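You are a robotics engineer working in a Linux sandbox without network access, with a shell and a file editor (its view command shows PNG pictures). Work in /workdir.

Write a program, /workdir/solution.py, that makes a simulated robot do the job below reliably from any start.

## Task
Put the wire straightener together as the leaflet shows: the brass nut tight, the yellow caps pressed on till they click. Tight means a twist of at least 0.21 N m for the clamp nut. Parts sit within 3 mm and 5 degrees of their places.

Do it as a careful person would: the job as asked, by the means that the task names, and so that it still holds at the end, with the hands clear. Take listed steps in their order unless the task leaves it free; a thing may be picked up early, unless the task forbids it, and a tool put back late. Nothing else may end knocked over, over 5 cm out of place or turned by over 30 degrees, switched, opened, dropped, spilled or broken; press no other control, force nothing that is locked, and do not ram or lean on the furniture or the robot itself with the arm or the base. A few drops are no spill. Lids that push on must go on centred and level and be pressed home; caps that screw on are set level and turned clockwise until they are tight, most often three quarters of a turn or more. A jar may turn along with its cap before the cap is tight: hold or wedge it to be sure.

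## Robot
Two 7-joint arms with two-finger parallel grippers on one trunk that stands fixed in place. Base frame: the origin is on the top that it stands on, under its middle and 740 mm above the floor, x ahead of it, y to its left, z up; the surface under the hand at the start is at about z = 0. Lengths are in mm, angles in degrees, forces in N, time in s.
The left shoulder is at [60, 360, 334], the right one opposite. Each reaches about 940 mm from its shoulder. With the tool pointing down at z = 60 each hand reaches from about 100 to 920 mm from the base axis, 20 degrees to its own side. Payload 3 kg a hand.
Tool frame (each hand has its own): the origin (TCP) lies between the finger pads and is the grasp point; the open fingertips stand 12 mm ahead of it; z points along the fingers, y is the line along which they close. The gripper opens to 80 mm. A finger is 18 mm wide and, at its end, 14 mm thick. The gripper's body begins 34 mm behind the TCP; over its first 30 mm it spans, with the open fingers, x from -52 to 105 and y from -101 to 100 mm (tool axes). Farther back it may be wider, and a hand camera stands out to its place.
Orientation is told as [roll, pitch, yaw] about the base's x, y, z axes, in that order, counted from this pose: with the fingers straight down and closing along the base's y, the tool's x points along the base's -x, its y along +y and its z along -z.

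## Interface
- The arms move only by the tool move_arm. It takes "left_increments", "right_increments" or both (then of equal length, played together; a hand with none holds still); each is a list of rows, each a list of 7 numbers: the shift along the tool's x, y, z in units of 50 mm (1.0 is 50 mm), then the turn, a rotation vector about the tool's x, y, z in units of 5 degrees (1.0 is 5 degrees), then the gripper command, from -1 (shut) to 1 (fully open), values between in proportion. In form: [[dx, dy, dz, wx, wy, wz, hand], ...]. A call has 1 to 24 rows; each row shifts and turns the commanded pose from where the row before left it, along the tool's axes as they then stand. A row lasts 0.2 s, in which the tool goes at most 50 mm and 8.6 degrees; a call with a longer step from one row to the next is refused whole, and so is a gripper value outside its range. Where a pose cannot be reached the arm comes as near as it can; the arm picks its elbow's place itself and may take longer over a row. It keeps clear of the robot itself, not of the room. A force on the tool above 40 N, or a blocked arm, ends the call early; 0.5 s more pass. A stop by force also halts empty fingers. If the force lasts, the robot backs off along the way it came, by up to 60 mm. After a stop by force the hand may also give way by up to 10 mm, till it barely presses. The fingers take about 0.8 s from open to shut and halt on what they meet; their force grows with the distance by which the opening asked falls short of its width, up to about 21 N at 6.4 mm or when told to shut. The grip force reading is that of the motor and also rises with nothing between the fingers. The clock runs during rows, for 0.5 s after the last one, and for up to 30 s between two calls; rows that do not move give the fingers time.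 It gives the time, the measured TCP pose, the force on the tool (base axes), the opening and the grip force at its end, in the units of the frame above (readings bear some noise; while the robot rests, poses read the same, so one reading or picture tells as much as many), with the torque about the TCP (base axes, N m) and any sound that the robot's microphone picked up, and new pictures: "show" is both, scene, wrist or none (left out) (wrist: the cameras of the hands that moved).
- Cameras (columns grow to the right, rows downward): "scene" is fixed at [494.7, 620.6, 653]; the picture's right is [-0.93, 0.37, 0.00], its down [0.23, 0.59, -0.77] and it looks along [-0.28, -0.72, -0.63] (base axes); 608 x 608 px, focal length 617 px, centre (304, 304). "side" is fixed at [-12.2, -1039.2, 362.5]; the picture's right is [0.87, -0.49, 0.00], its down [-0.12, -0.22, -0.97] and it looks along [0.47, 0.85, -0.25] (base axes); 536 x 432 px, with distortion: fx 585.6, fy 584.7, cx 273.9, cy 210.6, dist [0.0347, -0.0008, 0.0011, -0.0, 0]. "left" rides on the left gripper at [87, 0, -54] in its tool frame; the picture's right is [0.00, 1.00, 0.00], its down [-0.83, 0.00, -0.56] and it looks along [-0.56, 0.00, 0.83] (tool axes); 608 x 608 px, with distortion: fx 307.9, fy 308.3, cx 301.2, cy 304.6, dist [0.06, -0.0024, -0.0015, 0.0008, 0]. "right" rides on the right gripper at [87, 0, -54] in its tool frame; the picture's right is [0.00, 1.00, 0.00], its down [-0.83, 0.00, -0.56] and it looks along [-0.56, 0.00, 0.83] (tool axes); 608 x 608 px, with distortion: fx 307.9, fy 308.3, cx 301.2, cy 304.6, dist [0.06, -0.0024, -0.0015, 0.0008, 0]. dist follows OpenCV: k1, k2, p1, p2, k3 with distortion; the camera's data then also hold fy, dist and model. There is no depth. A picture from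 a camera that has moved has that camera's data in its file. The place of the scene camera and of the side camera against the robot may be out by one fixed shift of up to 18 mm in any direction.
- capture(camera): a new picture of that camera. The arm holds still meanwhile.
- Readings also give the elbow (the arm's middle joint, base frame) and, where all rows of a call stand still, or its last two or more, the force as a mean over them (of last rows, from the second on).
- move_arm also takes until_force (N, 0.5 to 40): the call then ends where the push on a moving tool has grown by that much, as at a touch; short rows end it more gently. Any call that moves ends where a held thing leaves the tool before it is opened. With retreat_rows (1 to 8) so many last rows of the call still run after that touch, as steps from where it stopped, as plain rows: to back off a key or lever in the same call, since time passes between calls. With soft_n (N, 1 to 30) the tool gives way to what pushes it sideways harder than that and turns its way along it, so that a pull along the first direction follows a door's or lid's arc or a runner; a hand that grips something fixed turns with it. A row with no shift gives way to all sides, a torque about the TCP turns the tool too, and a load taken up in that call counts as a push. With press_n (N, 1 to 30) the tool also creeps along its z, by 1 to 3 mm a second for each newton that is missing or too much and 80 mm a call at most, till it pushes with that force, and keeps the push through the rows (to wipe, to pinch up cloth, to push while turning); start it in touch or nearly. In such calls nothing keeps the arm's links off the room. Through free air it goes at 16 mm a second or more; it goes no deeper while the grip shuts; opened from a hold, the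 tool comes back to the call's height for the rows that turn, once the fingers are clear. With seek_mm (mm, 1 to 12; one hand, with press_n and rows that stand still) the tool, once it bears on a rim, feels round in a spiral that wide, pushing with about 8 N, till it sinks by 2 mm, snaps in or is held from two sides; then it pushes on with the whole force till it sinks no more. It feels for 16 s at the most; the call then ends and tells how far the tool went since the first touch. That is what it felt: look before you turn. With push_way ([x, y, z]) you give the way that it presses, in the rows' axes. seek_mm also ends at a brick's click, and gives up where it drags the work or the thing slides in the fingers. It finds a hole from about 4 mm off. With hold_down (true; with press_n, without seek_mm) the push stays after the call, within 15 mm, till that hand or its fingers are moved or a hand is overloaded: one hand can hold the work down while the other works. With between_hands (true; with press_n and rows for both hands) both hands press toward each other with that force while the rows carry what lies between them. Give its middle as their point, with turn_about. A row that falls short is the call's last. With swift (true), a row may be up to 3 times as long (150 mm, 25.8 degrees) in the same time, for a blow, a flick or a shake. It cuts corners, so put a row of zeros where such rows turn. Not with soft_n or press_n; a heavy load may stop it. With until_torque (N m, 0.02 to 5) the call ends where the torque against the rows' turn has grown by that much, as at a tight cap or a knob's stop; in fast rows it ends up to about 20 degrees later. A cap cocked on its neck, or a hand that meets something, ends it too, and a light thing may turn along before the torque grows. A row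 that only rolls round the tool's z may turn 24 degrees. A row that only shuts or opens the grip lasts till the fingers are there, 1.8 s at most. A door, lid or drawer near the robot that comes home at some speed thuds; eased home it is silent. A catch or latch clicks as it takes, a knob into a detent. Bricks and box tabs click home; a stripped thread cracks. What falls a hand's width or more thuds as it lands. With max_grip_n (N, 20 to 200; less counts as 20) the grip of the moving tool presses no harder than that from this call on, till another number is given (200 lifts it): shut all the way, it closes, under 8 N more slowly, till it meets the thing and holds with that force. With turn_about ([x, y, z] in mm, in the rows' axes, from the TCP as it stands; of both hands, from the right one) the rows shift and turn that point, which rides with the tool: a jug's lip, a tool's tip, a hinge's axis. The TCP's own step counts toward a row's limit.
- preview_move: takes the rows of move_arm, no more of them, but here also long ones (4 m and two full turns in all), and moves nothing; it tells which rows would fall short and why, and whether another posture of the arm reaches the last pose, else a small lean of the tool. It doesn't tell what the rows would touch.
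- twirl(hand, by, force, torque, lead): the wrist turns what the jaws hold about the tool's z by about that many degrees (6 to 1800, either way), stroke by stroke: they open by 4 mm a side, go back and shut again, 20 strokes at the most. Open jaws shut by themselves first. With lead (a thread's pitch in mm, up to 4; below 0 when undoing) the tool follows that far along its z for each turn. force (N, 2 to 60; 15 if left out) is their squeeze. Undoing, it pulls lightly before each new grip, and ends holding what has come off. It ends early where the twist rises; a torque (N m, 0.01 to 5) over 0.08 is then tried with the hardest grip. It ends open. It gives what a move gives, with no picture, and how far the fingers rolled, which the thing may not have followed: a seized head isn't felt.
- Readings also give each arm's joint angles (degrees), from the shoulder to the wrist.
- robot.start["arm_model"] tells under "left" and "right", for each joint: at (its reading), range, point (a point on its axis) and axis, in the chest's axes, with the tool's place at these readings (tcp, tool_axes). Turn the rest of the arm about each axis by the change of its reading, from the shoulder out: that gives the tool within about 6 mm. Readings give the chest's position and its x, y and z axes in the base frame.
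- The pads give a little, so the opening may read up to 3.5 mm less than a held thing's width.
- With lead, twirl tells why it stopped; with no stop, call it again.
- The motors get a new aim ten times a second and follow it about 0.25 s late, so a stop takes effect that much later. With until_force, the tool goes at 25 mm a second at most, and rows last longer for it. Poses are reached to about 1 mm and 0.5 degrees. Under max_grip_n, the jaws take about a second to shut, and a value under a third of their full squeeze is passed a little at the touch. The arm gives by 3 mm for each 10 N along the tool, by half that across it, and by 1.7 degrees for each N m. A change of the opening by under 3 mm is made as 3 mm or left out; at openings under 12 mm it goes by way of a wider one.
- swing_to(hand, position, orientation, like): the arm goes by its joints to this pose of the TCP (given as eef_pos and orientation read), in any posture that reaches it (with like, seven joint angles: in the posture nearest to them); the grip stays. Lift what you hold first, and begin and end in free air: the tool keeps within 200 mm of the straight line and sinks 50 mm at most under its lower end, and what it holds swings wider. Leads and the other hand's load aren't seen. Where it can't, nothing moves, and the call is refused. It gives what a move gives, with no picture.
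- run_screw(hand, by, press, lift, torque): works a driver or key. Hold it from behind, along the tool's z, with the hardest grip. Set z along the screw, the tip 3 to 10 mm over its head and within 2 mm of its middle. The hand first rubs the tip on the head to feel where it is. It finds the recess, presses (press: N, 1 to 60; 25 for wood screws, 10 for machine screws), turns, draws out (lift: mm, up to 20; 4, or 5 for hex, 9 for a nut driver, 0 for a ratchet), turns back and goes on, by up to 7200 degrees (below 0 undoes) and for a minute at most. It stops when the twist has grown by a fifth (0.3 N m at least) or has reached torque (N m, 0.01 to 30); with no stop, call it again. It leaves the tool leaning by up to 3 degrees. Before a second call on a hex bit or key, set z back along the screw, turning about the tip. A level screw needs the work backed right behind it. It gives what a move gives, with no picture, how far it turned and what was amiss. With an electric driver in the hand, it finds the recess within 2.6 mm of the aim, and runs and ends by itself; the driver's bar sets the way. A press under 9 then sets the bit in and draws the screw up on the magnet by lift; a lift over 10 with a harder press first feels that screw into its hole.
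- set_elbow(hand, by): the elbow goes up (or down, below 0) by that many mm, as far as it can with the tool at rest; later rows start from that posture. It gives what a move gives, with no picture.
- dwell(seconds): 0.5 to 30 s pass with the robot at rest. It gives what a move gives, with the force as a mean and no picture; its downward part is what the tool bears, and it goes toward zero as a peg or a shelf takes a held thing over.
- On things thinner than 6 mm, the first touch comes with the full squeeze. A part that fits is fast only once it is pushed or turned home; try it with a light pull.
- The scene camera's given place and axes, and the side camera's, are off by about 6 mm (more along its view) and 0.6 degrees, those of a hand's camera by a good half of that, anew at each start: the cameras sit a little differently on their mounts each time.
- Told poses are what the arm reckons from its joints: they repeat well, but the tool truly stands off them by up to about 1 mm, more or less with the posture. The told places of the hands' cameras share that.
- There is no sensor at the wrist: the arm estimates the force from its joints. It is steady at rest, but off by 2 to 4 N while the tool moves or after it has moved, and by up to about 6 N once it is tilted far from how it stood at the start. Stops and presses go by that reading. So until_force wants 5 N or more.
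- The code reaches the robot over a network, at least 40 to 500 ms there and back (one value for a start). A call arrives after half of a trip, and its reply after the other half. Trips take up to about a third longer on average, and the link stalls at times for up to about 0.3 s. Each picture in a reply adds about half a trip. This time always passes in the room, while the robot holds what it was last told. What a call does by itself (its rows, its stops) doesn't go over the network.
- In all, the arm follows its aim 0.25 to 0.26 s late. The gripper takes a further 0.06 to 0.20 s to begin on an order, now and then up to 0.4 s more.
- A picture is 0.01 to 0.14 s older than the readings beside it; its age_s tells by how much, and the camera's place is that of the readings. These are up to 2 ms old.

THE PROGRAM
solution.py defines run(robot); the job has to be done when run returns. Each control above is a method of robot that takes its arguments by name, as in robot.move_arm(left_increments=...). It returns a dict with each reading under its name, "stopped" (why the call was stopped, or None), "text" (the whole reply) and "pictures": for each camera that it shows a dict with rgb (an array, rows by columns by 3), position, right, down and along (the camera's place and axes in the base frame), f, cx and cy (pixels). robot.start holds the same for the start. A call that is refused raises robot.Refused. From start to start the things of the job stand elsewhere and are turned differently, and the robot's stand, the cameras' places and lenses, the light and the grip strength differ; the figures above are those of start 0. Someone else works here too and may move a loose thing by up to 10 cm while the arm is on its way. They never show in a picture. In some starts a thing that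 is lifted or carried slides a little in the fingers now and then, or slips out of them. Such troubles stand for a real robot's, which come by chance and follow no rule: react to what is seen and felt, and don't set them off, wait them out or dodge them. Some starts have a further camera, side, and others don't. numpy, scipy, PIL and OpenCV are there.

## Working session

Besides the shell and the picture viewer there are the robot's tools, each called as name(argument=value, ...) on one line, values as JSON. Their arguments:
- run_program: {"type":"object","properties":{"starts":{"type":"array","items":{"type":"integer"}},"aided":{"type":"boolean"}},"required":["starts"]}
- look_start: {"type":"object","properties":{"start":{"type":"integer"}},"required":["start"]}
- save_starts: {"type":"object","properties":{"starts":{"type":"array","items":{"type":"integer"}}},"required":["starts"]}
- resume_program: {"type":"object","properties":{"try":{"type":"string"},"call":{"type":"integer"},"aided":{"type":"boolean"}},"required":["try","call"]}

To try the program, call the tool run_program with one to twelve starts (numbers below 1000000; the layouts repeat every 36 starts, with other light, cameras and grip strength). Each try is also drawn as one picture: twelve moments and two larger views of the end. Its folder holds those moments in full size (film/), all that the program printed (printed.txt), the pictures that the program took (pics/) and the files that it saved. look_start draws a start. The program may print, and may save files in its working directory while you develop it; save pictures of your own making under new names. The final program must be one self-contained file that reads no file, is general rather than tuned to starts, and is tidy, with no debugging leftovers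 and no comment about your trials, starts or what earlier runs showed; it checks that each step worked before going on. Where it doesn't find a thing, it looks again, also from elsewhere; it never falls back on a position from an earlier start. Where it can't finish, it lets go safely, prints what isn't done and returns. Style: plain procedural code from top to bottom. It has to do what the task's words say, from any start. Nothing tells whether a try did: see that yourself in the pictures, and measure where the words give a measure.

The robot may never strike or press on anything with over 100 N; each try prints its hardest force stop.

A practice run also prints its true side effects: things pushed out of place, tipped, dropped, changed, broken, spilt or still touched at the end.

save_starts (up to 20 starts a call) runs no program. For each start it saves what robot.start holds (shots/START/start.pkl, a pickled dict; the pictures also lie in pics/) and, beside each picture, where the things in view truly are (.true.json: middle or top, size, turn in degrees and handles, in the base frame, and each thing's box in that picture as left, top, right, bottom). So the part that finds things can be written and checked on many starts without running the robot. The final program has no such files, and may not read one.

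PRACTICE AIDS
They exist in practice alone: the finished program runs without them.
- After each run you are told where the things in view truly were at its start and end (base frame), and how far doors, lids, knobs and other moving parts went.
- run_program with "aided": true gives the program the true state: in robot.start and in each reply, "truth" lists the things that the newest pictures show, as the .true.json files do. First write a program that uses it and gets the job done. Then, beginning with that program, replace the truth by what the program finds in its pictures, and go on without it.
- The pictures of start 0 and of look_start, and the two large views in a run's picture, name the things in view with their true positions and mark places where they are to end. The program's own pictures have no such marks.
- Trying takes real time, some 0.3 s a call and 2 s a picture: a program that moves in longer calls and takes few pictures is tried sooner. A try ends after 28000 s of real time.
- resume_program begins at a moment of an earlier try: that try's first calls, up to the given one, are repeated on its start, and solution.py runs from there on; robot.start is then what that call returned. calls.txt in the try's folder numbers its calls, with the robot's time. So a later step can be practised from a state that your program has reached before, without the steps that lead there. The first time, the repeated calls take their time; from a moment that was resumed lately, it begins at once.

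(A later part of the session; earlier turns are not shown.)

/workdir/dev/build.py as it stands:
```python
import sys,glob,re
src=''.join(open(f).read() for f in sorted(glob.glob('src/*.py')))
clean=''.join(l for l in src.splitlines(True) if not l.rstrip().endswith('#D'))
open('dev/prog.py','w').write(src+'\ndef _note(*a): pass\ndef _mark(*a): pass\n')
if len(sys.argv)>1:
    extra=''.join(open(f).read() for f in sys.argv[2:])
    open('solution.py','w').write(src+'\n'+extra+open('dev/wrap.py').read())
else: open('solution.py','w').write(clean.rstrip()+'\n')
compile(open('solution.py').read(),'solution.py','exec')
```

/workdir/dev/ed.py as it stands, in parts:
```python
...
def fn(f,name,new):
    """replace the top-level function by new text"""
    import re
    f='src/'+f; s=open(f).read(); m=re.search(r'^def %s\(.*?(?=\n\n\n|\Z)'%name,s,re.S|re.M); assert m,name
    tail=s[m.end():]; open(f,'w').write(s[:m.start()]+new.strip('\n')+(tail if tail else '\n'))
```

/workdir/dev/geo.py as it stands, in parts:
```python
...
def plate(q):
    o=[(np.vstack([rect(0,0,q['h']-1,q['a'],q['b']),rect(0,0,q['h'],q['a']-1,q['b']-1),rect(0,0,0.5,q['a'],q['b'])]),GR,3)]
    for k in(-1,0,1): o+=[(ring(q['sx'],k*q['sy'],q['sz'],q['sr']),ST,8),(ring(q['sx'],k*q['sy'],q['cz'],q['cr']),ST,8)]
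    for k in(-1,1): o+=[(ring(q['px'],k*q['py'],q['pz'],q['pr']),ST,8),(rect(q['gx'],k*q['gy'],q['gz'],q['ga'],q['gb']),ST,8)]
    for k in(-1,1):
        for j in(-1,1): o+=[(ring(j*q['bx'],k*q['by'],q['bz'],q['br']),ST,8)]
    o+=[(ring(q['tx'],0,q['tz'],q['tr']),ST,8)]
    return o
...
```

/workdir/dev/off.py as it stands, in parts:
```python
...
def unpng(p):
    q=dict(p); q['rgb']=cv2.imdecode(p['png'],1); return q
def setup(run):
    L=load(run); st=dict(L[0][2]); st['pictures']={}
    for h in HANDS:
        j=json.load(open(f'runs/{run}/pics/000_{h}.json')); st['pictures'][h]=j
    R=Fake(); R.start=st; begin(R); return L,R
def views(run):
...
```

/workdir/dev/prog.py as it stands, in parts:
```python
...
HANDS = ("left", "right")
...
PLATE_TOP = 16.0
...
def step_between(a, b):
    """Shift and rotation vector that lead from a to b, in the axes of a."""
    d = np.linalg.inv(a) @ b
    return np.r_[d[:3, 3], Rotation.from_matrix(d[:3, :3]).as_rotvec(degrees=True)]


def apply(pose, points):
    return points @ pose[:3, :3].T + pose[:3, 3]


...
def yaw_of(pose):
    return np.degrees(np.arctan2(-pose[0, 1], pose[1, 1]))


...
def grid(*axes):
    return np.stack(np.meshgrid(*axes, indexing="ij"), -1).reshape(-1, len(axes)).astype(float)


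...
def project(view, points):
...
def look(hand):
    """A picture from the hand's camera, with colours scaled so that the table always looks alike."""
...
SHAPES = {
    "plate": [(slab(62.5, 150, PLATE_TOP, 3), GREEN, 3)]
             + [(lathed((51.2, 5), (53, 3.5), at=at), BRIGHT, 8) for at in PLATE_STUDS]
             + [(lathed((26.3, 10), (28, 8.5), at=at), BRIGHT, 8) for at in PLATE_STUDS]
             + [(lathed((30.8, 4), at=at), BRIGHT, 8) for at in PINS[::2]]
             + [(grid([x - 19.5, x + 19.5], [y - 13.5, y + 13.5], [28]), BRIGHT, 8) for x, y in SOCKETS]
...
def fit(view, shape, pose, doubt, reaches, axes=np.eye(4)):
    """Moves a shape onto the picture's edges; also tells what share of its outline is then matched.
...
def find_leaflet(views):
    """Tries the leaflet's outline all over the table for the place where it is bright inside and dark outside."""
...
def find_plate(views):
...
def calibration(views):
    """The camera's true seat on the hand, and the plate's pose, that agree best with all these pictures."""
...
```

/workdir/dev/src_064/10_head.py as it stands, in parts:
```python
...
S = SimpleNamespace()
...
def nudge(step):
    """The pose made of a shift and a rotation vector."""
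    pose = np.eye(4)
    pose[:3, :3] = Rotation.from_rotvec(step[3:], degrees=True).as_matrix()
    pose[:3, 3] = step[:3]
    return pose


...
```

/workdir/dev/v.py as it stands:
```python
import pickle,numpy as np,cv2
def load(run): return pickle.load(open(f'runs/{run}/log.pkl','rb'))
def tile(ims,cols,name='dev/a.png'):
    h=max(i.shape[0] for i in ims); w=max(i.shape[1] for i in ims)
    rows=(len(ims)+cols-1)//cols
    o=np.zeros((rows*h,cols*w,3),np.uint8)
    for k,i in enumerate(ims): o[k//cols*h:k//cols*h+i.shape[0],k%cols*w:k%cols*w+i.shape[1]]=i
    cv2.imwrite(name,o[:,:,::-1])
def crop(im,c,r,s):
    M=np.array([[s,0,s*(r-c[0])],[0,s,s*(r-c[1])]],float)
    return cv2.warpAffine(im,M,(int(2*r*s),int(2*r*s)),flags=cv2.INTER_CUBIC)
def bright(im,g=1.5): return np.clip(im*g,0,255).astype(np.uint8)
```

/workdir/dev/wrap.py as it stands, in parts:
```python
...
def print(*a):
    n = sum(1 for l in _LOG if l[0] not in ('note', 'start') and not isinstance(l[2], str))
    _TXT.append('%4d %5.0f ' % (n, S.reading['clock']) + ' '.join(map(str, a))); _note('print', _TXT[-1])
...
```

```bash
cd /workdir; python3 - <<'EOF'
import itertools
L=[l.split() for l in open('runs/064_start105/calls.txt')]
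s=''
code={'swing_to':'s','move_arm':'m','capture':'C','twirl':'T','preview_move':'p'}
for i in range(0,len(L),100): print(L[i][0],L[i][1],''.join(code.get(l[3],'?') for l in L[i:i+100]))
EOF
ls runs/064_start105/film; ls runs/064_start105/pics | wc -l
```

```text
1 1.5 mmssssCssssCsssssCssCsssCssCsssCssCsssCssCssssssCssCsssCssCsssCssCsssCssCsssCmCmmmsssssssCmCmmmmmmCm
101 157.7 sssssCmCmmmssssCmCmmmTCmmmTCmmmmmmmmmmmmmmmmmmmmmmmmmmmmmmmmmCmmCmsCmCmmmsssCmCmmmmmCmCmmmmmmCmssCmC
201 454.0 mmmssCmCmmmmmCssssmssssCmCmCssssCssssCsssssssCssCsssCssssCssssCssssCsssssssCssCssssCssssCmssmmmmmssm
301 619.5 mmmCsssCsCssssCmsssssCmCmCssCssssCsssssssCssCsssCssssCssssCssssCsssssssCssCsssCssssCmssmmmmmsssssssm
401 781.9 mmmCsssCsCssssCmssssssCmCmCsssCssssCsssssssCssCsssCssssCssssCssssCsssssssCssCsssCssssCsssmsssmmmmmss
501 945.7 mmmmCssCssssCsssssssCmCmCsssCssssCsssssssCssCsssCssssCssssCssssCsssssssCssCsssCssssCsssmssssmmmmmsmm
601 1113.0 mmCssCssssCssssssCmCmCssCssssCsssssssCssCsssCssssCssssCssssCsssssssCssCsssCssssCsssmsssmmmmmssssmmmm
701 1281.4 CssCssssCssssssCmCmCsCssssCsssssssCssCsssCssssCssssCssssCsssssssCssCsssCssssCmssmmmmmssmmmmCssssCsCs
801 1443.4 sssCmsssssssCmCmmmssCmCmmmmmmCmsssssCmCmCsssCssssCsssssssCssssssssCsssCssssCssssCssssCsssssssCsCsssC
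901 1600.2 ssssCsssmssssmmmmmssmmmmCsCsCssssCmssCmCmmmsssssCmCmmmmmmCmmmmmmmmCsssCssssCsssssssCssCssssCssssCsss
1001 1767.5 sCssssCsssssssCssCsssCssssCsssmsssmmmmmssmmmmCssCssssCmsCmCmmmsCmCmmmmmmCmsssssssCmCmmmsssssssCmCmmm
1101 1928.2 mmmCmssCmCmmmsCmCmmmmmmmCmssCmCmmmssCmCmmmmmmmmCssssmsssCmCmCssCssssCsssssssCssCssssCssssCssssCssssC
1201 2080.4 sssssssCssCsssCssssCmssmmmmmssmmmmCssssCssssCmsCmCmCsssCssssCsssssssCssCsssCssssCssssCssssCsssssssCs
1301 2237.5 sCsssCssssCmssssmmmmmsmmmmCsCssssCmsCmCsssCssssCsssssssCssCsssCssssCssssCssssCsssssssCssCsssCssssCss
1401 2397.4 smsssmmmmmsmmmmCsCssssCssssssCmCsssCssssCsssssssCssCsssCssssCssssCssssCsssssssCssCsssCssssCsssmsssmm
1501 2563.3 mmmCssCssssCmsCmCmmmsssCmCmmmmmmmCmssCmCmmmsCmCmmmmmmmCmmmmmmmmCmssCmCmmmssCmCmmmmmmmmCmsssCmCmmmsss
1601 2723.2 CmCmmmmmmCsssmsssCmCmCsCssssCsssssssCssssssssCsssCssssCssssCssssCsssssssCssCssssCssssCsssmsssmmmmmss
1701 2887.6 smmmmCssCsCssssCmsCmCmCssssCssssCsssssssCssCsssCssssCssssCssssCsssssssCssCsssCssssCsssmsssmmmmmsssmm
1801 3052.2 mmCsCssssCmsCmCmmmsssssCmCmmmmmCssss
00_0s.png
01_48s.png
02_97s.png
03_254s.png
04_475s.png
05_733s.png
06_1005s.png
07_1240s.png
08_1529s.png
09_2089s.png
10_2569s.png
11_3105s.png
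712
```

View /workdir/runs/064_start105/film.png

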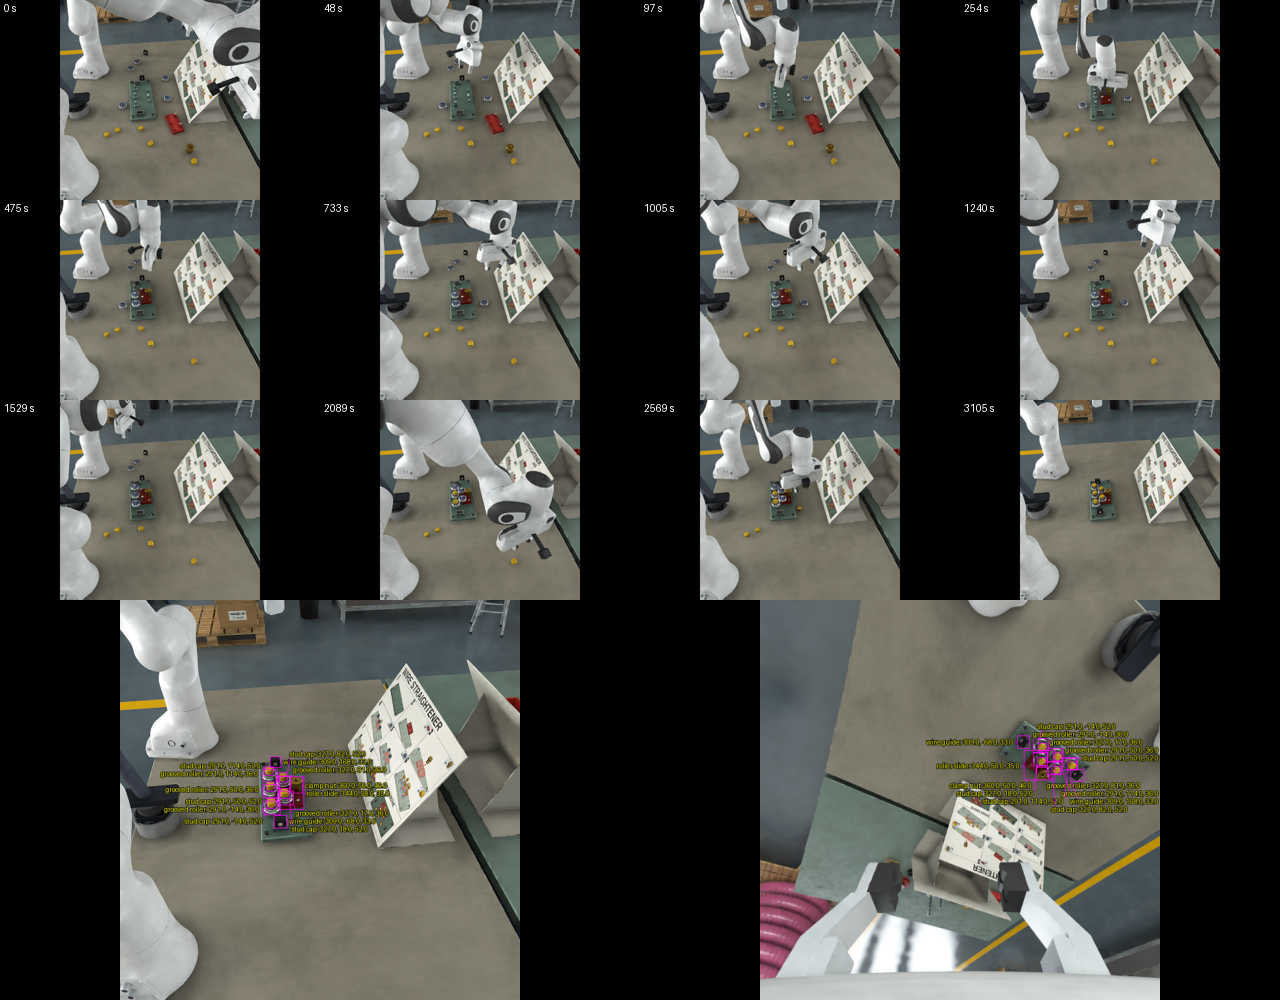

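```bash
cd /workdir && cat > dev/x10.py <<'EOF'
_mp=make_plan
def make_plan(kind, seat):
    return None if S.reading['clock']>900 else _mp(kind, seat)
EOF
python3 dev/build.py dbg dev/x10.py
```

```text
(no output)
```

run_program(starts=[105])

```text
start 105: the program ran to its end; ended at 871 s after 463 calls; force stops 1, the hardest at 40 N; side effects: none; picture: runs/065_start105/film.png
truly, at the start (base frame, mm): roller slide middle [466.0, -143.0, 19.0], turned 101.0 degrees; grooved roller middle [270.0, 344.0, 8.0], turned -37.0 degrees; grooved roller middle [317.0, 416.0, 8.0], turned -132.0 degrees; grooved roller middle [480.0, 209.0, 8.0], turned -75.0 degrees; grooved roller middle [221.0, 10.0, 8.0], turned 90.0 degrees; grooved roller middle [463.0, 32.0, 8.0], turned 156.0 degrees; wire guide middle [337.0, 218.0, 17.0], turned -88.0 degrees; wire guide middle [383.0, 513.0, 17.0], turned -125.0 degrees; clamp nut middle [502.0, -298.0, 18.0], turned -178.0 degrees; stud cap middle [344.0, -240.0, 8.0], turned 144.0 degrees; stud cap middle [306.0, -153.0, 8.0], turned 50.0 degrees; stud cap middle [509.0, -348.0, 8.0], turned 23.0 degrees; stud cap middle [198.0, -147.0, 8.0], turned -10.0 degrees; stud cap middle [151.0, -166.0, 8.0], turned -35.0 degrees; leaflet middle [635.0, 53.0, 133.0], turned -91.0 degrees; leaflet middle [921.0, 50.0, 133.0], turned 90.0 degrees
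truly, at the end (base frame, mm): roller slide middle [344.0, 50.0, 35.0], turned -90.0 degrees; grooved roller middle [327.0, 18.0, 36.0], turned -82.0 degrees; grooved roller middle [327.0, 82.0, 36.0], turned -147.0 degrees; grooved roller middle [291.0, -14.0, 36.0], turned 179.0 degrees; grooved roller middle [291.0, 114.0, 36.0], turned -166.0 degrees; grooved roller middle [291.0, 50.0, 36.0], turned -174.0 degrees; wire guide middle [309.0, 168.0, 33.0], turned -90.0 degrees; wire guide middle [309.0, -68.0, 33.0], turned 90.0 degrees; clamp nut middle [360.0, 50.0, 46.0], turned 156.0 degrees; stud cap middle [291.0, 50.0, 52.0], turned 147.0 degrees; stud cap middle [291.0, -14.0, 52.0], turned 50.0 degrees; stud cap middle [291.0, 114.0, 52.0], turned 85.0 degrees; stud cap middle [327.0, 18.0, 52.0], turned 9.0 degrees; stud cap middle [327.0, 82.0, 52.0], turned -5.0 degrees
 463   870 The wire straightener is assembled. real 681 s, cpu 27 s
```

```bash
cd /workdir && cp dev/solution_064.py solution.py; ls runs/064_start105/pics | grep png | sort -n | awk -F_ '$1>195 && $1<345' | tr '\n' ' '; echo; sed -n 205,232p runs/064_start105/calls.txt | tr '\n' ';'; echo; cat runs/064_start105/pics/$(ls runs/064_start105/pics | grep json | sort -n | awk -F_ '$1>215' | head -1) | cut -c1-600; sed -n 1,60p runs/065_start105/dbg.txt | grep -E "plan|mount|relocate" | cut -c1-130
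```

```text
197_left.png 200_left.png 202_left.png 210_left.png 212_left.png 219_left.png 221_left.png 228_left.png 232_left.png 235_left.png 241_left.png 243_left.png 249_left.png 260_right.png 262_right.png 264_right.png 270_right.png 275_right.png 283_right.png 286_right.png 291_right.png 296_right.png 301_right.png 306_right.png 315_right.png 318_right.png 323_right.png 328_right.png 344_right.png 
205 460.5 s swing_to;206 460.8 s capture;207 462.7 s move_arm;208 463.0 s capture;209 464.3 s move_arm;210 466.5 s move_arm;211 468.6 s move_arm;212 470.4 s move_arm;213 471.9 s move_arm;214 472.3 s capture;215 475.5 s swing_to;216 477.8 s swing_to;217 479.6 s swing_to;218 481.2 s swing_to;219 482.6 s move_arm;220 485.0 s swing_to;221 486.6 s swing_to;222 488.2 s swing_to;223 489.8 s swing_to;224 490.1 s capture;225 493.4 s move_arm;226 493.8 s capture;227 495.8 s move_arm;228 496.1 s capture;229 498.2 s swing_to;230 499.8 s swing_to;231 501.4 s swing_to;232 503.0 s swing_to;
{"position": [333.4, 61.2, 146.1], "right": [0.8706, -0.492, -0.0009], "down": [-0.4098, -0.7262, 0.5519], "along": [-0.2722, -0.4801, -0.8339], "f": 307.9, "cx": 301.2, "cy": 304.6, "fy": 308.3, "dist": [0.06, -0.0024, -0.0015, 0.0008, 0], "model": "radial", "age_s": 0.092}
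  35    50    mount right [ 3.6 -1.8 -7.3 -0.1  0.2 -0.1] rms 0.4
  66    95    mount left [ 1.1  3.5  1.  -0.2  0.2  0.1] rms 0.21
  73   106   plan slide (0, 0) left 20 [ 468. -144.    0.] lean 0 w 74 80 z 28 
  77   113     relocate slide (0, 0) 0.89 [ 1.2 -1.3 -0.7 -0.1]
  79   118     relocate slide (0, 0) 0.81 [ 0.4 -0.1  0.3  0. ]
  98   148   plan nut (0, 0) left 12 [ 505. -301.    0.] lean 0 w 31 55 z 31 
 105   159     relocate nut (0, 0) 0.93 [-3.9  3.2 -0.2  0. ]
 107   163     relocate nut (0, 0) 0.82 [ 0.4 -0.4  0.3  0. ]
 169   395   plan roller (0, 0) left 13 [481. 208.   0.] lean 0 w 40 64 z 14 
 172   401     relocate roller (0, 0) 0.93 [-0.7  0.6 -0.3  0. ]
 174   404     relocate roller (0, 0) 0.99 [-0.1  0.2 -0.1  0. ]
 189   426   plan roller (0, 0) left 20 [464.  32.   0.] lean 0 w 40 64 z 14 
 193   434     relocate roller (0, 0) 0.99 [-1.1  0.7 -0.2  0. ]
 195   437     relocate roller (0, 0) 0.98 [ 0.2  0.2 -0.4  0. ]
 209   458   plan roller (0, 0) right 27 [222.   9.   0.] lean 0 w 40 64 z 14 
 219   475     relocate roller (0, 0) 0.98 [-1.2  0.7 -0.2  0. ]
 221   479     relocate roller (0, 0) 0.98 [ 0.7 -0.2  0.   0. ]
 238   505   plan roller (0, 0) right 72 [271. 344.   0.] lean 0 w 40 64 z 14 
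 244   514     relocate roller (0, 0) 0.99 [-0.5 -0.7  0.2  0. ]
 246   518     relocate roller (0, 0) 0.98 [0.4 0.1 0.3 0. ]
 262   542   plan roller (0, 0) left 110 [318. 417.   0.] lean 0 w 40 64 z 14 
 273   560     relocate roller (0, 0) 0.97 [-1.7 -0.  -0.1  0. ]
 275   564     relocate roller (0, 0) 0.98 [ 0.2 -0.2  0.1  0. ]
```

```bash
cd /workdir && python3 - <<'EOF'
import sys; sys.path.insert(0,'dev')
from v import *
import json
ims=[]
for n in ('241_left','243_left','260_right','262_right','264_right','270_right'):
    im=cv2.imread(f'runs/064_start105/pics/{n}.png')[:,:,::-1]; ims.append(cv2.resize(im,(456,456),interpolation=cv2.INTER_AREA)); j=json.load(open(f'runs/064_start105/pics/{n}.json')); print(n,j['position'],j['along'],j['age_s'])
tile(ims,3)
EOF
```

```text
241_left [208.0, 72.2, 144.8] [0.5409, -0.1447, -0.8286] 0.097
243_left [206.7, 72.1, 124.1] [0.5485, -0.1404, -0.8243] 0.094
260_right [137.5, -12.6, 145.5] [0.5444, 0.1497, -0.8254] 0.093
262_right [134.3, -14.8, 94.6] [0.5441, 0.1494, -0.8257] 0.104
264_right [137.7, -12.5, 146.0] [0.5458, 0.1454, -0.8253] 0.12
270_right [258.6, -84.8, 304.2] [-0.2046, 0.5206, -0.8289] 0.099
```

View /workdir/dev/a.png

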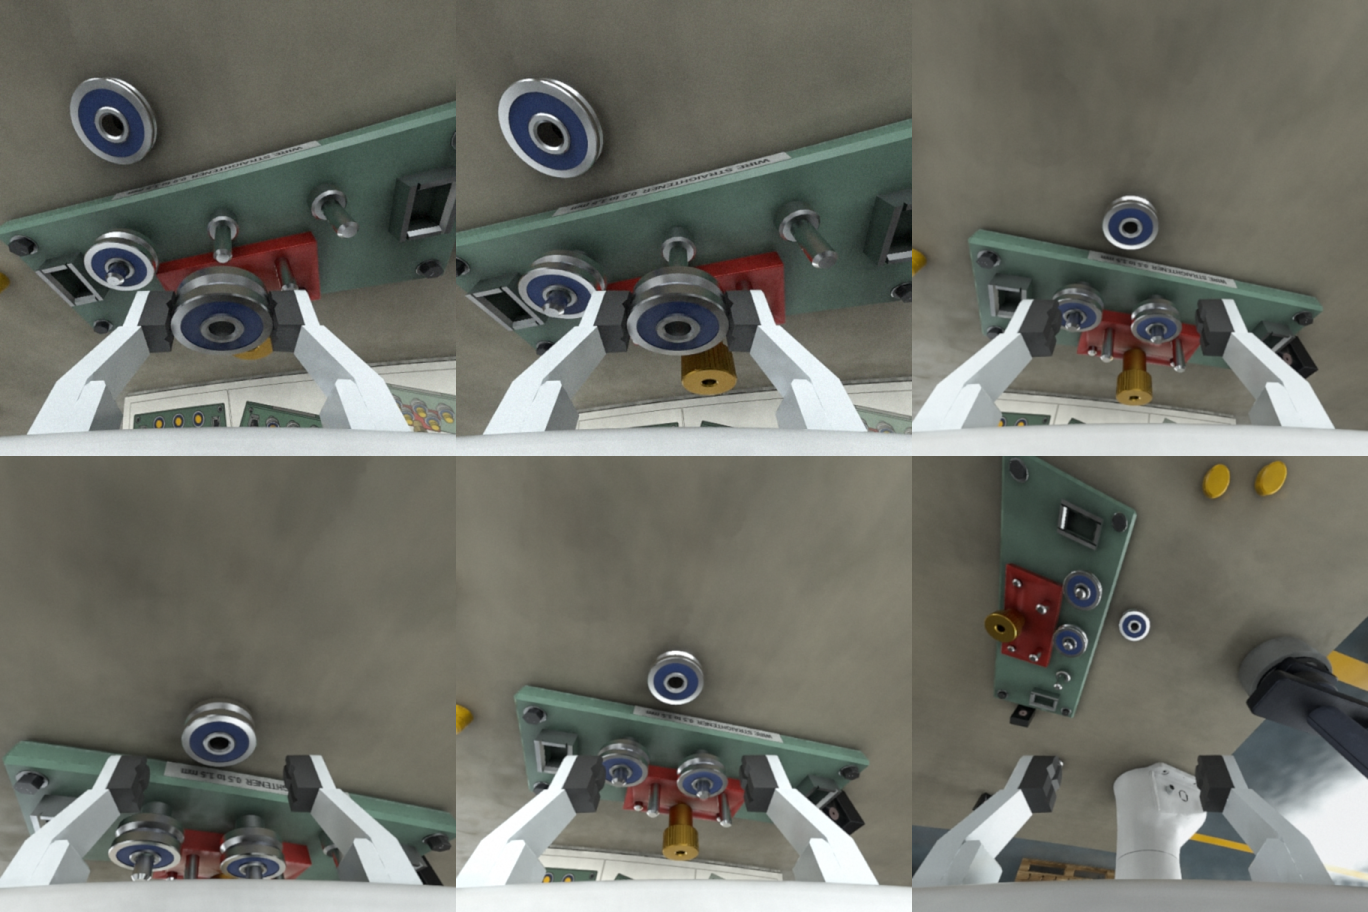

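```bash
cd /workdir && export OMP_NUM_THREADS=1 && ls runs/064_start105/pics | grep png | sort -n | awk -F_ '$1<95' | tr '\n' ' '; echo; ls runs/065_start105/pics | grep png | sort -n | awk -F_ '$1<95' | tr '\n' ' '; echo; python3 dev/build.py >/dev/null; cat > dev/t64.py <<'EOF'
from off import *
import prog,os
def own_views(run,ref,upto):
    """views of a run without a log, with the readings of a logged run of the same start"""
    V=views(ref)
    names=sorted([f for f in os.listdir(f'runs/{run}/pics') if f.endswith('png') and not f.startswith('000')],key=lambda f:int(f.split('_')[0]))
    L,R=setup(ref); out=[]
    for f,v in zip(names[:upto],V):
        j=json.load(open(f'runs/{run}/pics/'+f[:-3]+'json')); j['rgb']=cv2.imread(f'runs/{run}/pics/'+f)[:,:,::-1]
        h=f.split('_')[1][:-4]; assert h==v.hand,(f,v.hand)
        cam=np.eye(4); cam[:3,:3]=Rotation.from_matrix(np.array([j[k] for k in('right','down','along')]).T).as_matrix(); cam[:3,3]=j['position']
        R.capture=lambda camera,j=j:{'pictures':{camera:j}}; S.reading=v.reading
        w=look(h); w.tool=cam@np.linalg.inv(S.mount[h]); w.name=f; out.append(w)
    return out,V[:upto]
if __name__=='__main__':
    A,B=own_views('064_start105','065_start105',18)
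    print([(v.name) for v in A])
    for V in (A,B):
        setup('065_start105'); told=dict(S.mount)
        S.leaflet=find_leaflet(V[:2]); S.plate=find_plate(V[:2]); print('plate',S.plate[:3,3],yaw_of(S.plate))
        for vs in (V[2:8],V[10:16]):
            for v in vs:
                pose,share=fit(v,SHAPES['plate'],S.plate,[6,6,6,1,1,1],[14,9,5,3,2]); print('  ',v.hand,round(share,2),step_between(S.plate,pose))
            calibration(vs); h=vs[0].hand; print(h,step_between(told[h],S.mount[h]),S.plate[:3,3])
EOF
python3 dev/t64.py
```

```text
000_left.png 000_right.png 000_scene.png 000_side.png 008_left.png 015_right.png 022_right.png 026_right.png 031_right.png 035_right.png 040_right.png 043_right.png 048_right.png 052_right.png 061_left.png 065_left.png 070_left.png 073_left.png 078_left.png 082_left.png 087_left.png 091_left.png 
000_left.png 000_right.png 000_scene.png 000_side.png 008_left.png 015_right.png 023_right.png 026_right.png 031_right.png 035_right.png 040_right.png 044_right.png 049_right.png 052_right.png 061_left.png 065_left.png 070_left.png 074_left.png 079_left.png 083_left.png 088_left.png 091_left.png 
['008_left.png', '015_right.png', '022_right.png', '026_right.png', '031_right.png', '035_right.png', '040_right.png', '043_right.png', '048_right.png', '052_right.png', '061_left.png', '065_left.png', '070_left.png', '073_left.png', '078_left.png', '082_left.png', '087_left.png', '091_left.png']
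plate [327.09  45.12  -5.91] -0.052134889621784516
   right 0.62 [-11.38   7.96   0.9    0.21  -0.31  -0.08]
   right 0.68 [-10.44   9.35   1.06   0.23  -0.25  -0.07]
   right 0.7 [-1.16 10.87  1.42 -0.06  0.03  0.02]
   right 0.78 [-2.49  8.81 -1.65 -0.08 -0.21  0.08]
   right 0.83 [ 0.78  0.3   0.93 -0.19 -0.03 -0.04]
   right 0.75 [ 1.88  1.98  1.48 -0.23  0.2  -0.09]
   mount right [ 4.  -2.3 -6.5 -0.1  0.2 -0. ] rms 0.19
right [ 4.01 -2.32 -6.52 -0.05  0.23 -0.01] [322.18  49.72  -0.5 ]
   left 0.61 [ 4.76  3.47 -1.19  0.3  -0.22 -0.2 ]
   left 0.71 [ 4.89  3.57 -0.93  0.4  -0.13 -0.19]
   left 0.82 [-1.49  5.48 -1.    0.2   0.49 -0.22]
   left 0.77 [-1.58  4.98  0.99  0.18  0.47 -0.06]
   left 0.79 [-4.34 -0.81  0.25 -0.26  0.23 -0.05]
   left 0.71 [-4.33 -0.65 -1.09 -0.25  0.3  -0.16]
   mount left [ 1.2  3.4  2.  -0.1  0.3  0.1] rms 0.24
left [ 1.25  3.39  2.   -0.14  0.27  0.13] [322.8   50.31  -0.95]
plate [327.16  43.57  -6.69] -0.06657415613210194
   right 0.28 [-8.05  3.55  2.79  2.27  1.63 -2.86]
   right 0.69 [-9.77 10.79  2.06  0.06 -0.18 -0.08]
   right 0.37 [-1.01 -1.23  2.82 -0.11  0.23 -0.12]
   right 0.78 [-2.71  9.61 -0.45 -0.3  -0.07 -0.03]
   right 0.84 [ 0.62  1.7   1.8  -0.3  -0.05 -0.15]
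   right 0.73 [ 2.77  3.85  2.36 -0.11  0.02 -0.15]
   mount right [ 3.6 -1.8 -7.3 -0.1  0.2 -0.1] rms 0.4
right [ 3.56 -1.83 -7.34 -0.09  0.24 -0.07] [322.82  49.69   0.72]
   left 0.6 [ 2.97  3.07 -2.54  0.16 -0.16 -0.11]
   left 0.7 [ 3.8   2.61 -2.32  0.17 -0.18 -0.04]
   left 0.83 [-2.26  4.81 -2.35  0.19  0.39 -0.03]
   left 0.78 [-2.33  5.05 -0.4   0.16  0.45 -0.06]
   left 0.79 [-5.41 -0.26 -1.19 -0.11  0.03  0.2 ]
   left 0.7 [-5.12 -0.54 -2.57 -0.26  0.21 -0.11]
   mount left [ 1.1  3.5  1.  -0.2  0.2  0.1] rms 0.21
left [ 1.09  3.46  0.95 -0.24  0.19  0.07] [322.32  49.94  -0.07]
```

```bash
cd /workdir && export OMP_NUM_THREADS=1 && cat > dev/t65.py <<'EOF'
from t64 import *
prog.print=lambda *a:None
A,B=own_views('064_start105','065_start105',18)
rng=np.random.default_rng(1)
for V in (A,):
    setup('065_start105'); told=dict(S.mount)
    S.leaflet=find_leaflet(V[:2]); P=find_plate(V[:2])
    for k in range(14):
        S.mount=dict(told); S.plate=P@nudge(rng.normal(0,1,6)*[1,1,1,0,0,.1])
        sh=[round(fit(v,SHAPES['plate'],S.plate,[6,6,6,1,1,1],[14,9,5,3,2])[1],2) for v in V[2:8]]
        calibration(V[2:8]); print(np.array(sh),step_between(told['right'],S.mount['right']),S.plate[:3,3])
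EOF
python3 dev/t65.py; grep -n -B3 -A3 "rms" src/50_survey.py; grep -h "mount" runs/0{34,35,46,57,63}_start*/dbg.txt | awk '{print $NF}' | sort -n | tail -12 | tr '\n' ' '
```

```text
[0.61 0.68 0.7  0.79 0.83 0.75] [ 4.02 -2.33 -6.5  -0.05  0.22 -0.01] [322.18  49.72  -0.53]
[0.61 0.67 0.7  0.79 0.83 0.75] [ 4.01 -2.32 -6.52 -0.05  0.23 -0.01] [322.18  49.72  -0.5 ]
[0.62 0.67 0.59 0.79 0.83 0.75] [ 3.98 -2.4  -6.17 -0.05  0.23 -0.03] [322.18  49.6   -0.73]
[0.61 0.68 0.4  0.79 0.83 0.75] [ 3.06 -4.94  0.89 -0.11  0.3  -0.06] [321.93  46.85  -6.44]
[0.28 0.48 0.4  0.79 0.83 0.75] [ 4.09 -2.34 -6.66 -0.01  0.18 -0.02] [322.08  49.44  -0.63]
[0.28 0.68 0.4  0.79 0.83 0.75] [ 3.91 -2.23 -6.55 -0.03  0.23  0.01] [322.17  49.66  -0.44]
[0.29 0.67 0.4  0.79 0.83 0.75] [ 3.92 -2.2  -6.54 -0.02  0.23  0.02] [322.19  49.68  -0.43]
[0.29 0.68 0.4  0.79 0.83 0.75] [ 3.92 -2.21 -6.55 -0.02  0.23  0.01] [322.18  49.67  -0.43]
[0.61 0.68 0.7  0.79 0.83 0.75] [ 4.03 -2.32 -6.5  -0.05  0.22 -0.01] [322.19  49.72  -0.52]
[0.28 0.68 0.4  0.79 0.83 0.75] [ 3.92 -2.21 -6.55 -0.02  0.23  0.01] [322.18  49.67  -0.42]
[0.62 0.68 0.65 0.79 0.83 0.75] [ 4.03 -2.35 -6.5  -0.06  0.22 -0.01] [322.18  49.71  -0.52]
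[0.61 0.68 0.7  0.79 0.83 0.75] [ 4.03 -2.33 -6.5  -0.05  0.22 -0.01] [322.19  49.72  -0.52]
[0.61 0.67 0.7  0.79 0.83 0.75] [ 4.02 -2.31 -6.52 -0.05  0.22 -0.01] [322.18  49.72  -0.5 ]
[0.61 0.67 0.4  0.79 0.83 0.75] [ 3.92 -2.35 -6.48 -0.06  0.24  0.01] [322.19  49.71  -0.56]
43-                     step[:6] / [3, 3, 3, 0.4, 0.4, 0.4], step[6:] / [9, 9, 9, 0.2, 0.2, 2], height]
44-
45-    step = least_squares(misses, np.zeros(12)).x
46:    print('   mount', hand, step[:6].round(1), 'rms', round(2 * misses(step)[:-13].std(), 2)) #D
47-    S.mount[hand], S.plate = mount @ nudge(step[:6]), S.plate @ nudge(step[6:])
48-    return len(seen) >= 3
49-
0.42 0.42 0.43 0.45 0.45 0.45 0.48 0.49 0.5 0.57 0.66 0.75 
```

```bash
cd /workdir && export OMP_NUM_THREADS=1 && python3 - <<'EOF'
import sys; sys.path.insert(0,'dev')
from ed import *
fn('50_survey.py','calibration','''
def calibration(views):
    """Finds the camera's true seat on the hand, and the plate's pose, that agree best with all these pictures.

    Each round matches the plate anew from the result of the last, which puts a misread picture right.
    """
    hand = views[0].hand
    mount, plate = S.mount[hand], S.plate
    marks = grid([-50, 50], [-120, 0, 120], [PLATE_TOP, 45])

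    def misses(step):
        S.mount[hand], S.plate = mount @ nudge(step[:6]), plate @ nudge(step[6:])
        return np.r_[np.ravel([project(view, apply(S.plate, marks)) - pixels for view, pixels in seen]) / 2,
                     step[:6] / [3, 3, 3, 0.4, 0.4, 0.4], step[6:] / [9, 9, 9, 0.2, 0.2, 2], S.plate[2, 3]]

    step = np.zeros(12)
    for _ in range(3):
        fits = [fit(view, SHAPES["plate"], S.plate, [6, 6, 6, 1, 1, 1], [14, 9, 5, 3, 2]) for view in views]
        least = max(0.4, 0.65 * max(share for _, share in fits))
        seen = [(view, project(view, apply(pose, marks))) for view, (pose, share) in zip(views, fits) if share > least]
        step = least_squares(misses, step, loss="soft_l1").x
        misses(step)
    print('   mount', hand, step[:6].round(1), len(seen), 'rms', round(2 * misses(step)[:-13].std(), 2)) #D
    return len(seen) >= 3
''')
EOF
python3 dev/build.py; cp dev/solution_064.py solution.py
cat > dev/t66.py <<'EOF'
from off import *
import prog,os,sys,importlib.util
TXT=[]; prog.print=lambda *a:TXT.append(a)
def first_views(run):
    L,R=setup(run); out=[]; marks=[]
    for name,kw,r in L[1:]:
        if name=='note':
            if kw[0]=='print' and 'mount' in kw[1]:
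                marks.append((len(out),kw[1]))
                if len(marks)==2: break
            continue
        if name=='capture':
            R.capture=lambda camera,r=r:{'pictures':{camera:unpng(r['pictures'][camera])}}
            out.append(look(kw['camera']))
        elif isinstance(r,dict) and 'left_eef_pos' in r: S.reading=r
    return out,marks
runs=sorted({d.split('start')[1]:d.split('/')[1] for d in sorted(glob.glob('runs/0[3-6][0-9]_start*')) if d[5:8] in('034','035','046','057','063','065') and os.path.exists(d+'/log.pkl') and os.path.exists(d+'/pics/000_left.json')}.values())
rng=np.random.default_rng(0)
for run in runs[int(sys.argv[1])::2]:
    V,marks=first_views(run); told=dict(S.mount)
    near=[[v for v in V[:n][-6:] if v.hand==V[n-1].hand and v.tool[2,3]<300] for n,_ in marks]
    over=[v for v in V[:marks[0][0]] if v.tool[2,3]>400]
    res=[]; t=time.time()
    for k in range(4):
        S.mount={h:told[h]@nudge((k>0)*rng.normal(0,1,6)*[2.5,2.5,2.5,.25,.25,.25]) for h in HANDS}
        if k==0: S.leaflet=find_leaflet(over)
        S.plate=find_plate(over)
        if S.plate is None: res.append(None); continue
        ok=[calibration(vs) for vs in near]
        res.append((all(ok),np.r_[step_between(told['right'],S.mount['right'])[:3],step_between(told['left'],S.mount['left'])[:3],S.plate[:3,3]],[(a[3],a[5]) for a in TXT[-2:]]))
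    old=np.r_[[np.array(m.split('[')[1].split(']')[0].split(),float)[:3] for _,m in marks]].ravel()
    print(run,'%.0fs'%(time.time()-t),'vs old %.1f'%np.abs(res[0][1][:6]-old).max(),*[('%d/%d %.2f/%.2f'%(r[2][0][0],r[2][1][0],r[2][0][1],r[2][1][1])+(' d%.1f'%np.abs(r[1]-res[0][1]).max())+('' if r[0] else ' FAIL')) if r else 'NOPLATE' for r in res],sep=' | ',flush=True)
EOF
(timeout 570 python3 dev/t66.py 0 > /tmp/w/r1.txt 2>&1 & timeout 570 python3 dev/t66.py 1 > /tmp/w/r2.txt 2>&1; wait); cat /tmp/w/r1.txt /tmp/w/r2.txt | cut -c1-160
```

```text
035_start63 | 9s | vs old 0.2 | 6/6 0.22/0.31 d0.0 | 6/6 0.24/0.31 d0.5 | 6/6 0.22/0.31 d0.4 | 6/6 0.24/0.33 d0.6
035_start65 | 8s | vs old 0.2 | 6/6 0.34/0.38 d0.0 | 6/6 0.34/0.39 d0.5 | 6/6 0.35/0.38 d0.5 | 6/6 0.34/0.39 d0.5
035_start67 | 8s | vs old 0.1 | 6/6 0.44/0.30 d0.0 | 6/6 0.45/0.29 d0.3 | 6/6 0.43/0.31 d0.3 | 6/6 0.44/0.30 d0.4
035_start69 | 9s | vs old 0.1 | 6/6 0.31/0.30 d0.0 | 6/6 0.31/0.31 d0.4 | 6/6 0.33/0.30 d0.3 | 6/6 0.31/0.30 d0.3
046_start53 | 8s | vs old 0.3 | 6/6 0.44/0.33 d0.0 | 6/6 0.44/0.33 d0.5 | 6/6 0.45/0.33 d0.5 | 6/6 0.44/0.35 d0.4
046_start60 | 7s | vs old 0.1 | 6/6 0.31/0.26 d0.0 | 6/6 0.31/0.26 d0.5 | 6/6 0.31/0.27 d0.4 | 6/6 0.31/0.27 d0.2
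046_start72 | 7s | vs old 0.1 | 6/6 0.37/0.20 d0.0 | 6/6 0.37/0.20 d0.4 | 6/6 0.37/0.22 d0.3 | 6/6 0.37/0.20 d0.2
046_start74 | 8s | vs old 0.2 | 6/6 0.22/0.33 d0.0 | 6/6 0.22/0.34 d0.5 | 6/6 0.22/0.33 d0.3 | 6/6 0.22/0.32 d0.3
046_start76 | 8s | vs old 0.4 | 6/6 0.37/0.34 d0.0 | 6/6 0.37/0.36 d0.7 | 6/6 0.37/0.34 d0.6 | 6/6 0.38/0.34 d1.0
046_start78 | 8s | vs old 0.1 | 6/6 0.29/0.41 d0.0 | 6/6 0.29/0.41 d0.3 | 6/6 0.30/0.42 d0.4 | 6/6 0.31/0.43 d1.3
057_start85 | 8s | vs old 0.1 | 6/6 0.34/0.31 d0.0 | 6/6 0.34/0.33 d0.4 | 6/6 0.35/0.31 d0.6 | 6/6 0.35/0.30 d0.5
057_start89 | 7s | vs old 0.2 | 6/6 0.30/0.29 d0.0 | 6/6 0.30/0.29 d0.5 | 6/6 0.30/0.30 d0.4 | 6/6 0.30/0.29 d0.6
063_start80 | 8s | vs old 0.1 | 6/6 0.38/0.27 d0.0 | 6/6 0.37/0.28 d0.7 | 6/6 0.37/0.26 d0.3 | 6/6 0.37/0.28 d0.4
063_start82 | 8s | vs old 0.1 | 6/6 0.28/0.34 d0.0 | 6/6 0.29/0.35 d0.6 | 6/6 0.28/0.35 d0.5 | 6/6 0.28/0.35 d0.3
063_start84 | 8s | vs old 0.2 | 6/6 0.57/0.25 d0.0 | 6/6 0.57/0.25 d0.7 | 6/6 0.57/0.26 d0.7 | 6/6 0.57/0.26 d0.6
063_start88 | 8s | vs old 0.1 | 6/6 0.27/0.42 d0.0 | 6/6 0.28/0.42 d0.6 | 6/6 0.29/0.42 d0.4 | 6/6 0.28/0.42 d0.5
063_start92 | 7s | vs old 0.1 | 6/6 0.25/0.34 d0.0 | 6/6 0.27/0.34 d0.2 | 6/6 0.25/0.34 d0.2 | 6/6 0.26/0.34 d0.2
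065_start105 | 7s | vs old 0.2 | 6/6 0.37/0.21 d0.0 | 6/6 0.37/0.21 d0.3 | 6/6 0.37/0.21 d0.4 | 6/6 0.37/0.21 d0.3
035_start64 | 8s | vs old 0.1 | 6/6 0.25/0.32 d0.0 | 6/6 0.27/0.31 d0.4 | 6/6 0.26/0.31 d0.3 | 6/6 0.27/0.32 d0.6
035_start66 | 8s | vs old 0.1 | 6/6 0.20/0.30 d0.0 | 6/6 0.21/0.31 d0.4 | 6/6 0.18/0.32 d0.6 | 6/6 0.22/0.32 d0.4
035_start68 | 9s | vs old 0.1 | 6/6 0.17/0.18 d0.0 | 6/6 0.18/0.17 d0.3 | 6/6 0.17/0.19 d0.2 | 6/6 0.19/0.17 d0.4
035_start70 | 8s | vs old 0.1 | 6/6 0.40/0.42 d0.0 | 6/6 0.41/0.43 d0.4 | 6/6 0.41/0.41 d0.7 | 6/6 0.41/0.42 d0.3
046_start57 | 8s | vs old 0.2 | 6/6 0.26/0.26 d0.0 | 6/6 0.27/0.27 d0.6 | 6/6 0.26/0.28 d0.5 | 6/6 0.28/0.28 d0.6
046_start71 | 7s | vs old 0.2 | 6/6 0.65/0.20 d0.0 | 6/6 0.64/0.21 d0.2 | 6/6 0.64/0.20 d0.4 | 6/6 0.65/0.20 d0.2
046_start73 | 7s | vs old 0.1 | 6/6 0.26/0.45 d0.0 | 6/6 0.26/0.45 d0.2 | 6/6 0.26/0.45 d0.3 | 6/6 0.27/0.45 d0.2
046_start75 | 7s | vs old 0.1 | 6/6 0.25/0.44 d0.0 | 6/6 0.25/0.46 d0.2 | 6/6 0.25/0.45 d0.3 | 6/6 0.26/0.45 d0.4
046_start77 | 7s | vs old 0.1 | 6/6 0.30/0.27 d0.0 | 6/6 0.31/0.27 d0.5 | 6/6 0.31/0.30 d0.6 | 6/6 0.31/0.29 d1.1
046_start79 | 7s | vs old 0.1 | 6/6 0.25/0.24 d0.0 | 6/6 0.25/0.24 d0.1 | 6/6 0.26/0.26 d0.3 | 6/6 0.26/0.23 d1.1
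057_start87 | 8s | vs old 0.1 | 6/6 0.28/0.22 d0.0 | 6/6 0.28/0.24 d0.5 | 6/6 0.29/0.23 d0.5 | 6/6 0.30/0.23 d0.4
057_start91 | 8s | vs old 0.1 | 6/6 0.28/0.34 d0.0 | 6/6 0.27/0.34 d0.4 | 6/6 0.29/0.35 d0.3 | 6/6 0.31/0.35 d0.5
063_start81 | 7s | vs old 0.1 | 6/6 0.23/0.26 d0.0 | 6/6 0.25/0.27 d0.5 | 6/6 0.22/0.27 d0.2 | 6/6 0.23/0.28 d0.3
063_start83 | 8s | vs old 0.2 | 6/6 0.23/0.21 d0.0 | 6/6 0.24/0.21 d0.4 | 6/6 0.26/0.21 d0.4 | 6/6 0.22/0.22 d0.4
063_start86 | 8s | vs old 0.1 | 6/6 0.38/0.32 d0.0 | 6/6 0.37/0.32 d0.6 | 6/6 0.37/0.33 d0.6 | 6/6 0.38/0.34 d0.6
063_start90 | 8s | vs old 0.1 | 6/6 0.31/0.25 d0.0 | 6/6 0.31/0.25 d0.7 | 6/6 0.33/0.25 d0.4 | 6/6 0.32/0.27 d0.5
063_start93 | 8s | vs old 0.2 | 6/6 0.28/0.21 d0.0 | 6/6 0.29/0.21 d0.3 | 6/6 0.28/0.21 d0.3 | 6/6 0.28/0.22 d0.2
```

```bash
cd /workdir && export OMP_NUM_THREADS=1 && python3 dev/t65.py | cut -c1-120 | sort | uniq -c | sort -rn | head -14; sed -e 's/\[2.5,2.5,2.5,.25,.25,.25\]/[5,5,5,.5,.5,.5]/' -e 's/range(4)/range(7)/' dev/t66.py > dev/t67.py; (timeout 500 python3 dev/t67.py 0 > /tmp/w/r1.txt 2>&1 & timeout 500 python3 dev/t67.py 1 > /tmp/w/r2.txt 2>&1; wait); cat /tmp/w/r1.txt /tmp/w/r2.txt | tr '|' '\n' | grep -E " d[0-9]|NOPLATE" | awk '{n++; d=substr($3,2)+0; if (d>2 || /FAIL|NOPLATE/) {bad++; print}} END {print n, bad}'
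```

```text
      1 [0.62 0.68 0.65 0.79 0.83 0.75] [ 4.19 -2.32 -6.64 -0.07  0.18  0.  ] [322.18  49.74  -0.42]
      1 [0.62 0.67 0.59 0.79 0.83 0.75] [ 4.19 -2.32 -6.64 -0.07  0.18  0.  ] [322.18  49.74  -0.42]
      1 [0.61 0.68 0.7  0.79 0.83 0.75] [ 4.19 -2.32 -6.64 -0.07  0.19  0.  ] [322.18  49.74  -0.42]
      1 [0.61 0.68 0.7  0.79 0.83 0.75] [ 4.19 -2.32 -6.64 -0.07  0.19  0.  ] [322.18  49.74  -0.41]
      1 [0.61 0.68 0.7  0.79 0.83 0.75] [ 4.19 -2.32 -6.64 -0.07  0.18  0.  ] [322.18  49.74  -0.41]
      1 [0.61 0.68 0.4  0.79 0.83 0.75] [ 4.19 -2.32 -6.64 -0.07  0.19 -0.  ] [322.18  49.74  -0.42]
      1 [0.61 0.67 0.7  0.79 0.83 0.75] [ 4.2  -2.32 -6.64 -0.07  0.18  0.01] [322.18  49.74  -0.41]
      1 [0.61 0.67 0.7  0.79 0.83 0.75] [ 4.19 -2.32 -6.64 -0.07  0.19  0.  ] [322.18  49.74  -0.41]
      1 [0.61 0.67 0.4  0.79 0.83 0.75] [ 4.2  -2.32 -6.64 -0.07  0.18  0.01] [322.18  49.74  -0.41]
      1 [0.29 0.68 0.4  0.79 0.83 0.75] [ 4.19 -2.32 -6.64 -0.07  0.19  0.  ] [322.18  49.73  -0.42]
      1 [0.29 0.67 0.4  0.79 0.83 0.75] [ 4.2  -2.32 -6.64 -0.07  0.18  0.  ] [322.18  49.74  -0.41]
      1 [0.28 0.68 0.4  0.79 0.83 0.75] [ 4.19 -2.32 -6.64 -0.07  0.19  0.  ] [322.18  49.73  -0.42]
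      1 [0.28 0.68 0.4  0.79 0.83 0.75] [ 4.18 -2.32 -6.64 -0.07  0.19 -0.  ] [322.18  49.73  -0.42]
      1 [0.28 0.48 0.4  0.79 0.83 0.75] [ 4.19 -2.32 -6.64 -0.07  0.19  0.  ] [322.18  49.73  -0.42]
 1/6 0.24/0.30 d7.9 FAIL 
 6/2 0.24/0.16 d11.0 FAIL 
 2/6 0.42/0.32 d7.5 FAIL 
 0/6 nan/0.33 d5.5 FAIL 
 0/6 nan/0.33 d8.5 FAIL 
 2/6 0.42/0.32 d9.8 FAIL 
 0/0 nan/nan d29.2 FAIL 
 0/6 nan/0.31 d7.3 FAIL 
 2/6 0.45/0.37 d14.2 FAIL 
 2/0 0.48/nan d12.5 FAIL 
 0/6 nan/0.33 d2.0 FAIL 
 6/0 0.29/nan d12.2 FAIL 
 6/0 0.30/nan d14.7 FAIL 
 6/0 0.29/nan d12.8 FAIL 
 2/6 0.58/0.30 d8.3 FAIL 
 2/6 0.36/0.28 d7.9 FAIL 
 0/6 nan/0.28 d9.2 FAIL 
 2/6 0.37/0.26 d6.2 FAIL 
 0/6 nan/0.44 d5.5 FAIL 
 2/0 0.37/nan d12.9 FAIL
 6/0 0.29/nan d14.4 FAIL 
 6/0 0.18/nan d9.9 FAIL
 2/6 0.47/0.43 d14.0 FAIL 
 0/6 nan/0.27 d8.3 FAIL 
 0/2 nan/0.19 d12.3 FAIL 
 0/6 nan/0.29 d14.8 FAIL 
 0/6 nan/0.34 d4.1 FAIL 
 2/6 0.34/0.27 d8.9 FAIL 
 6/2 0.27/0.32 d10.1 FAIL 
245 29
```

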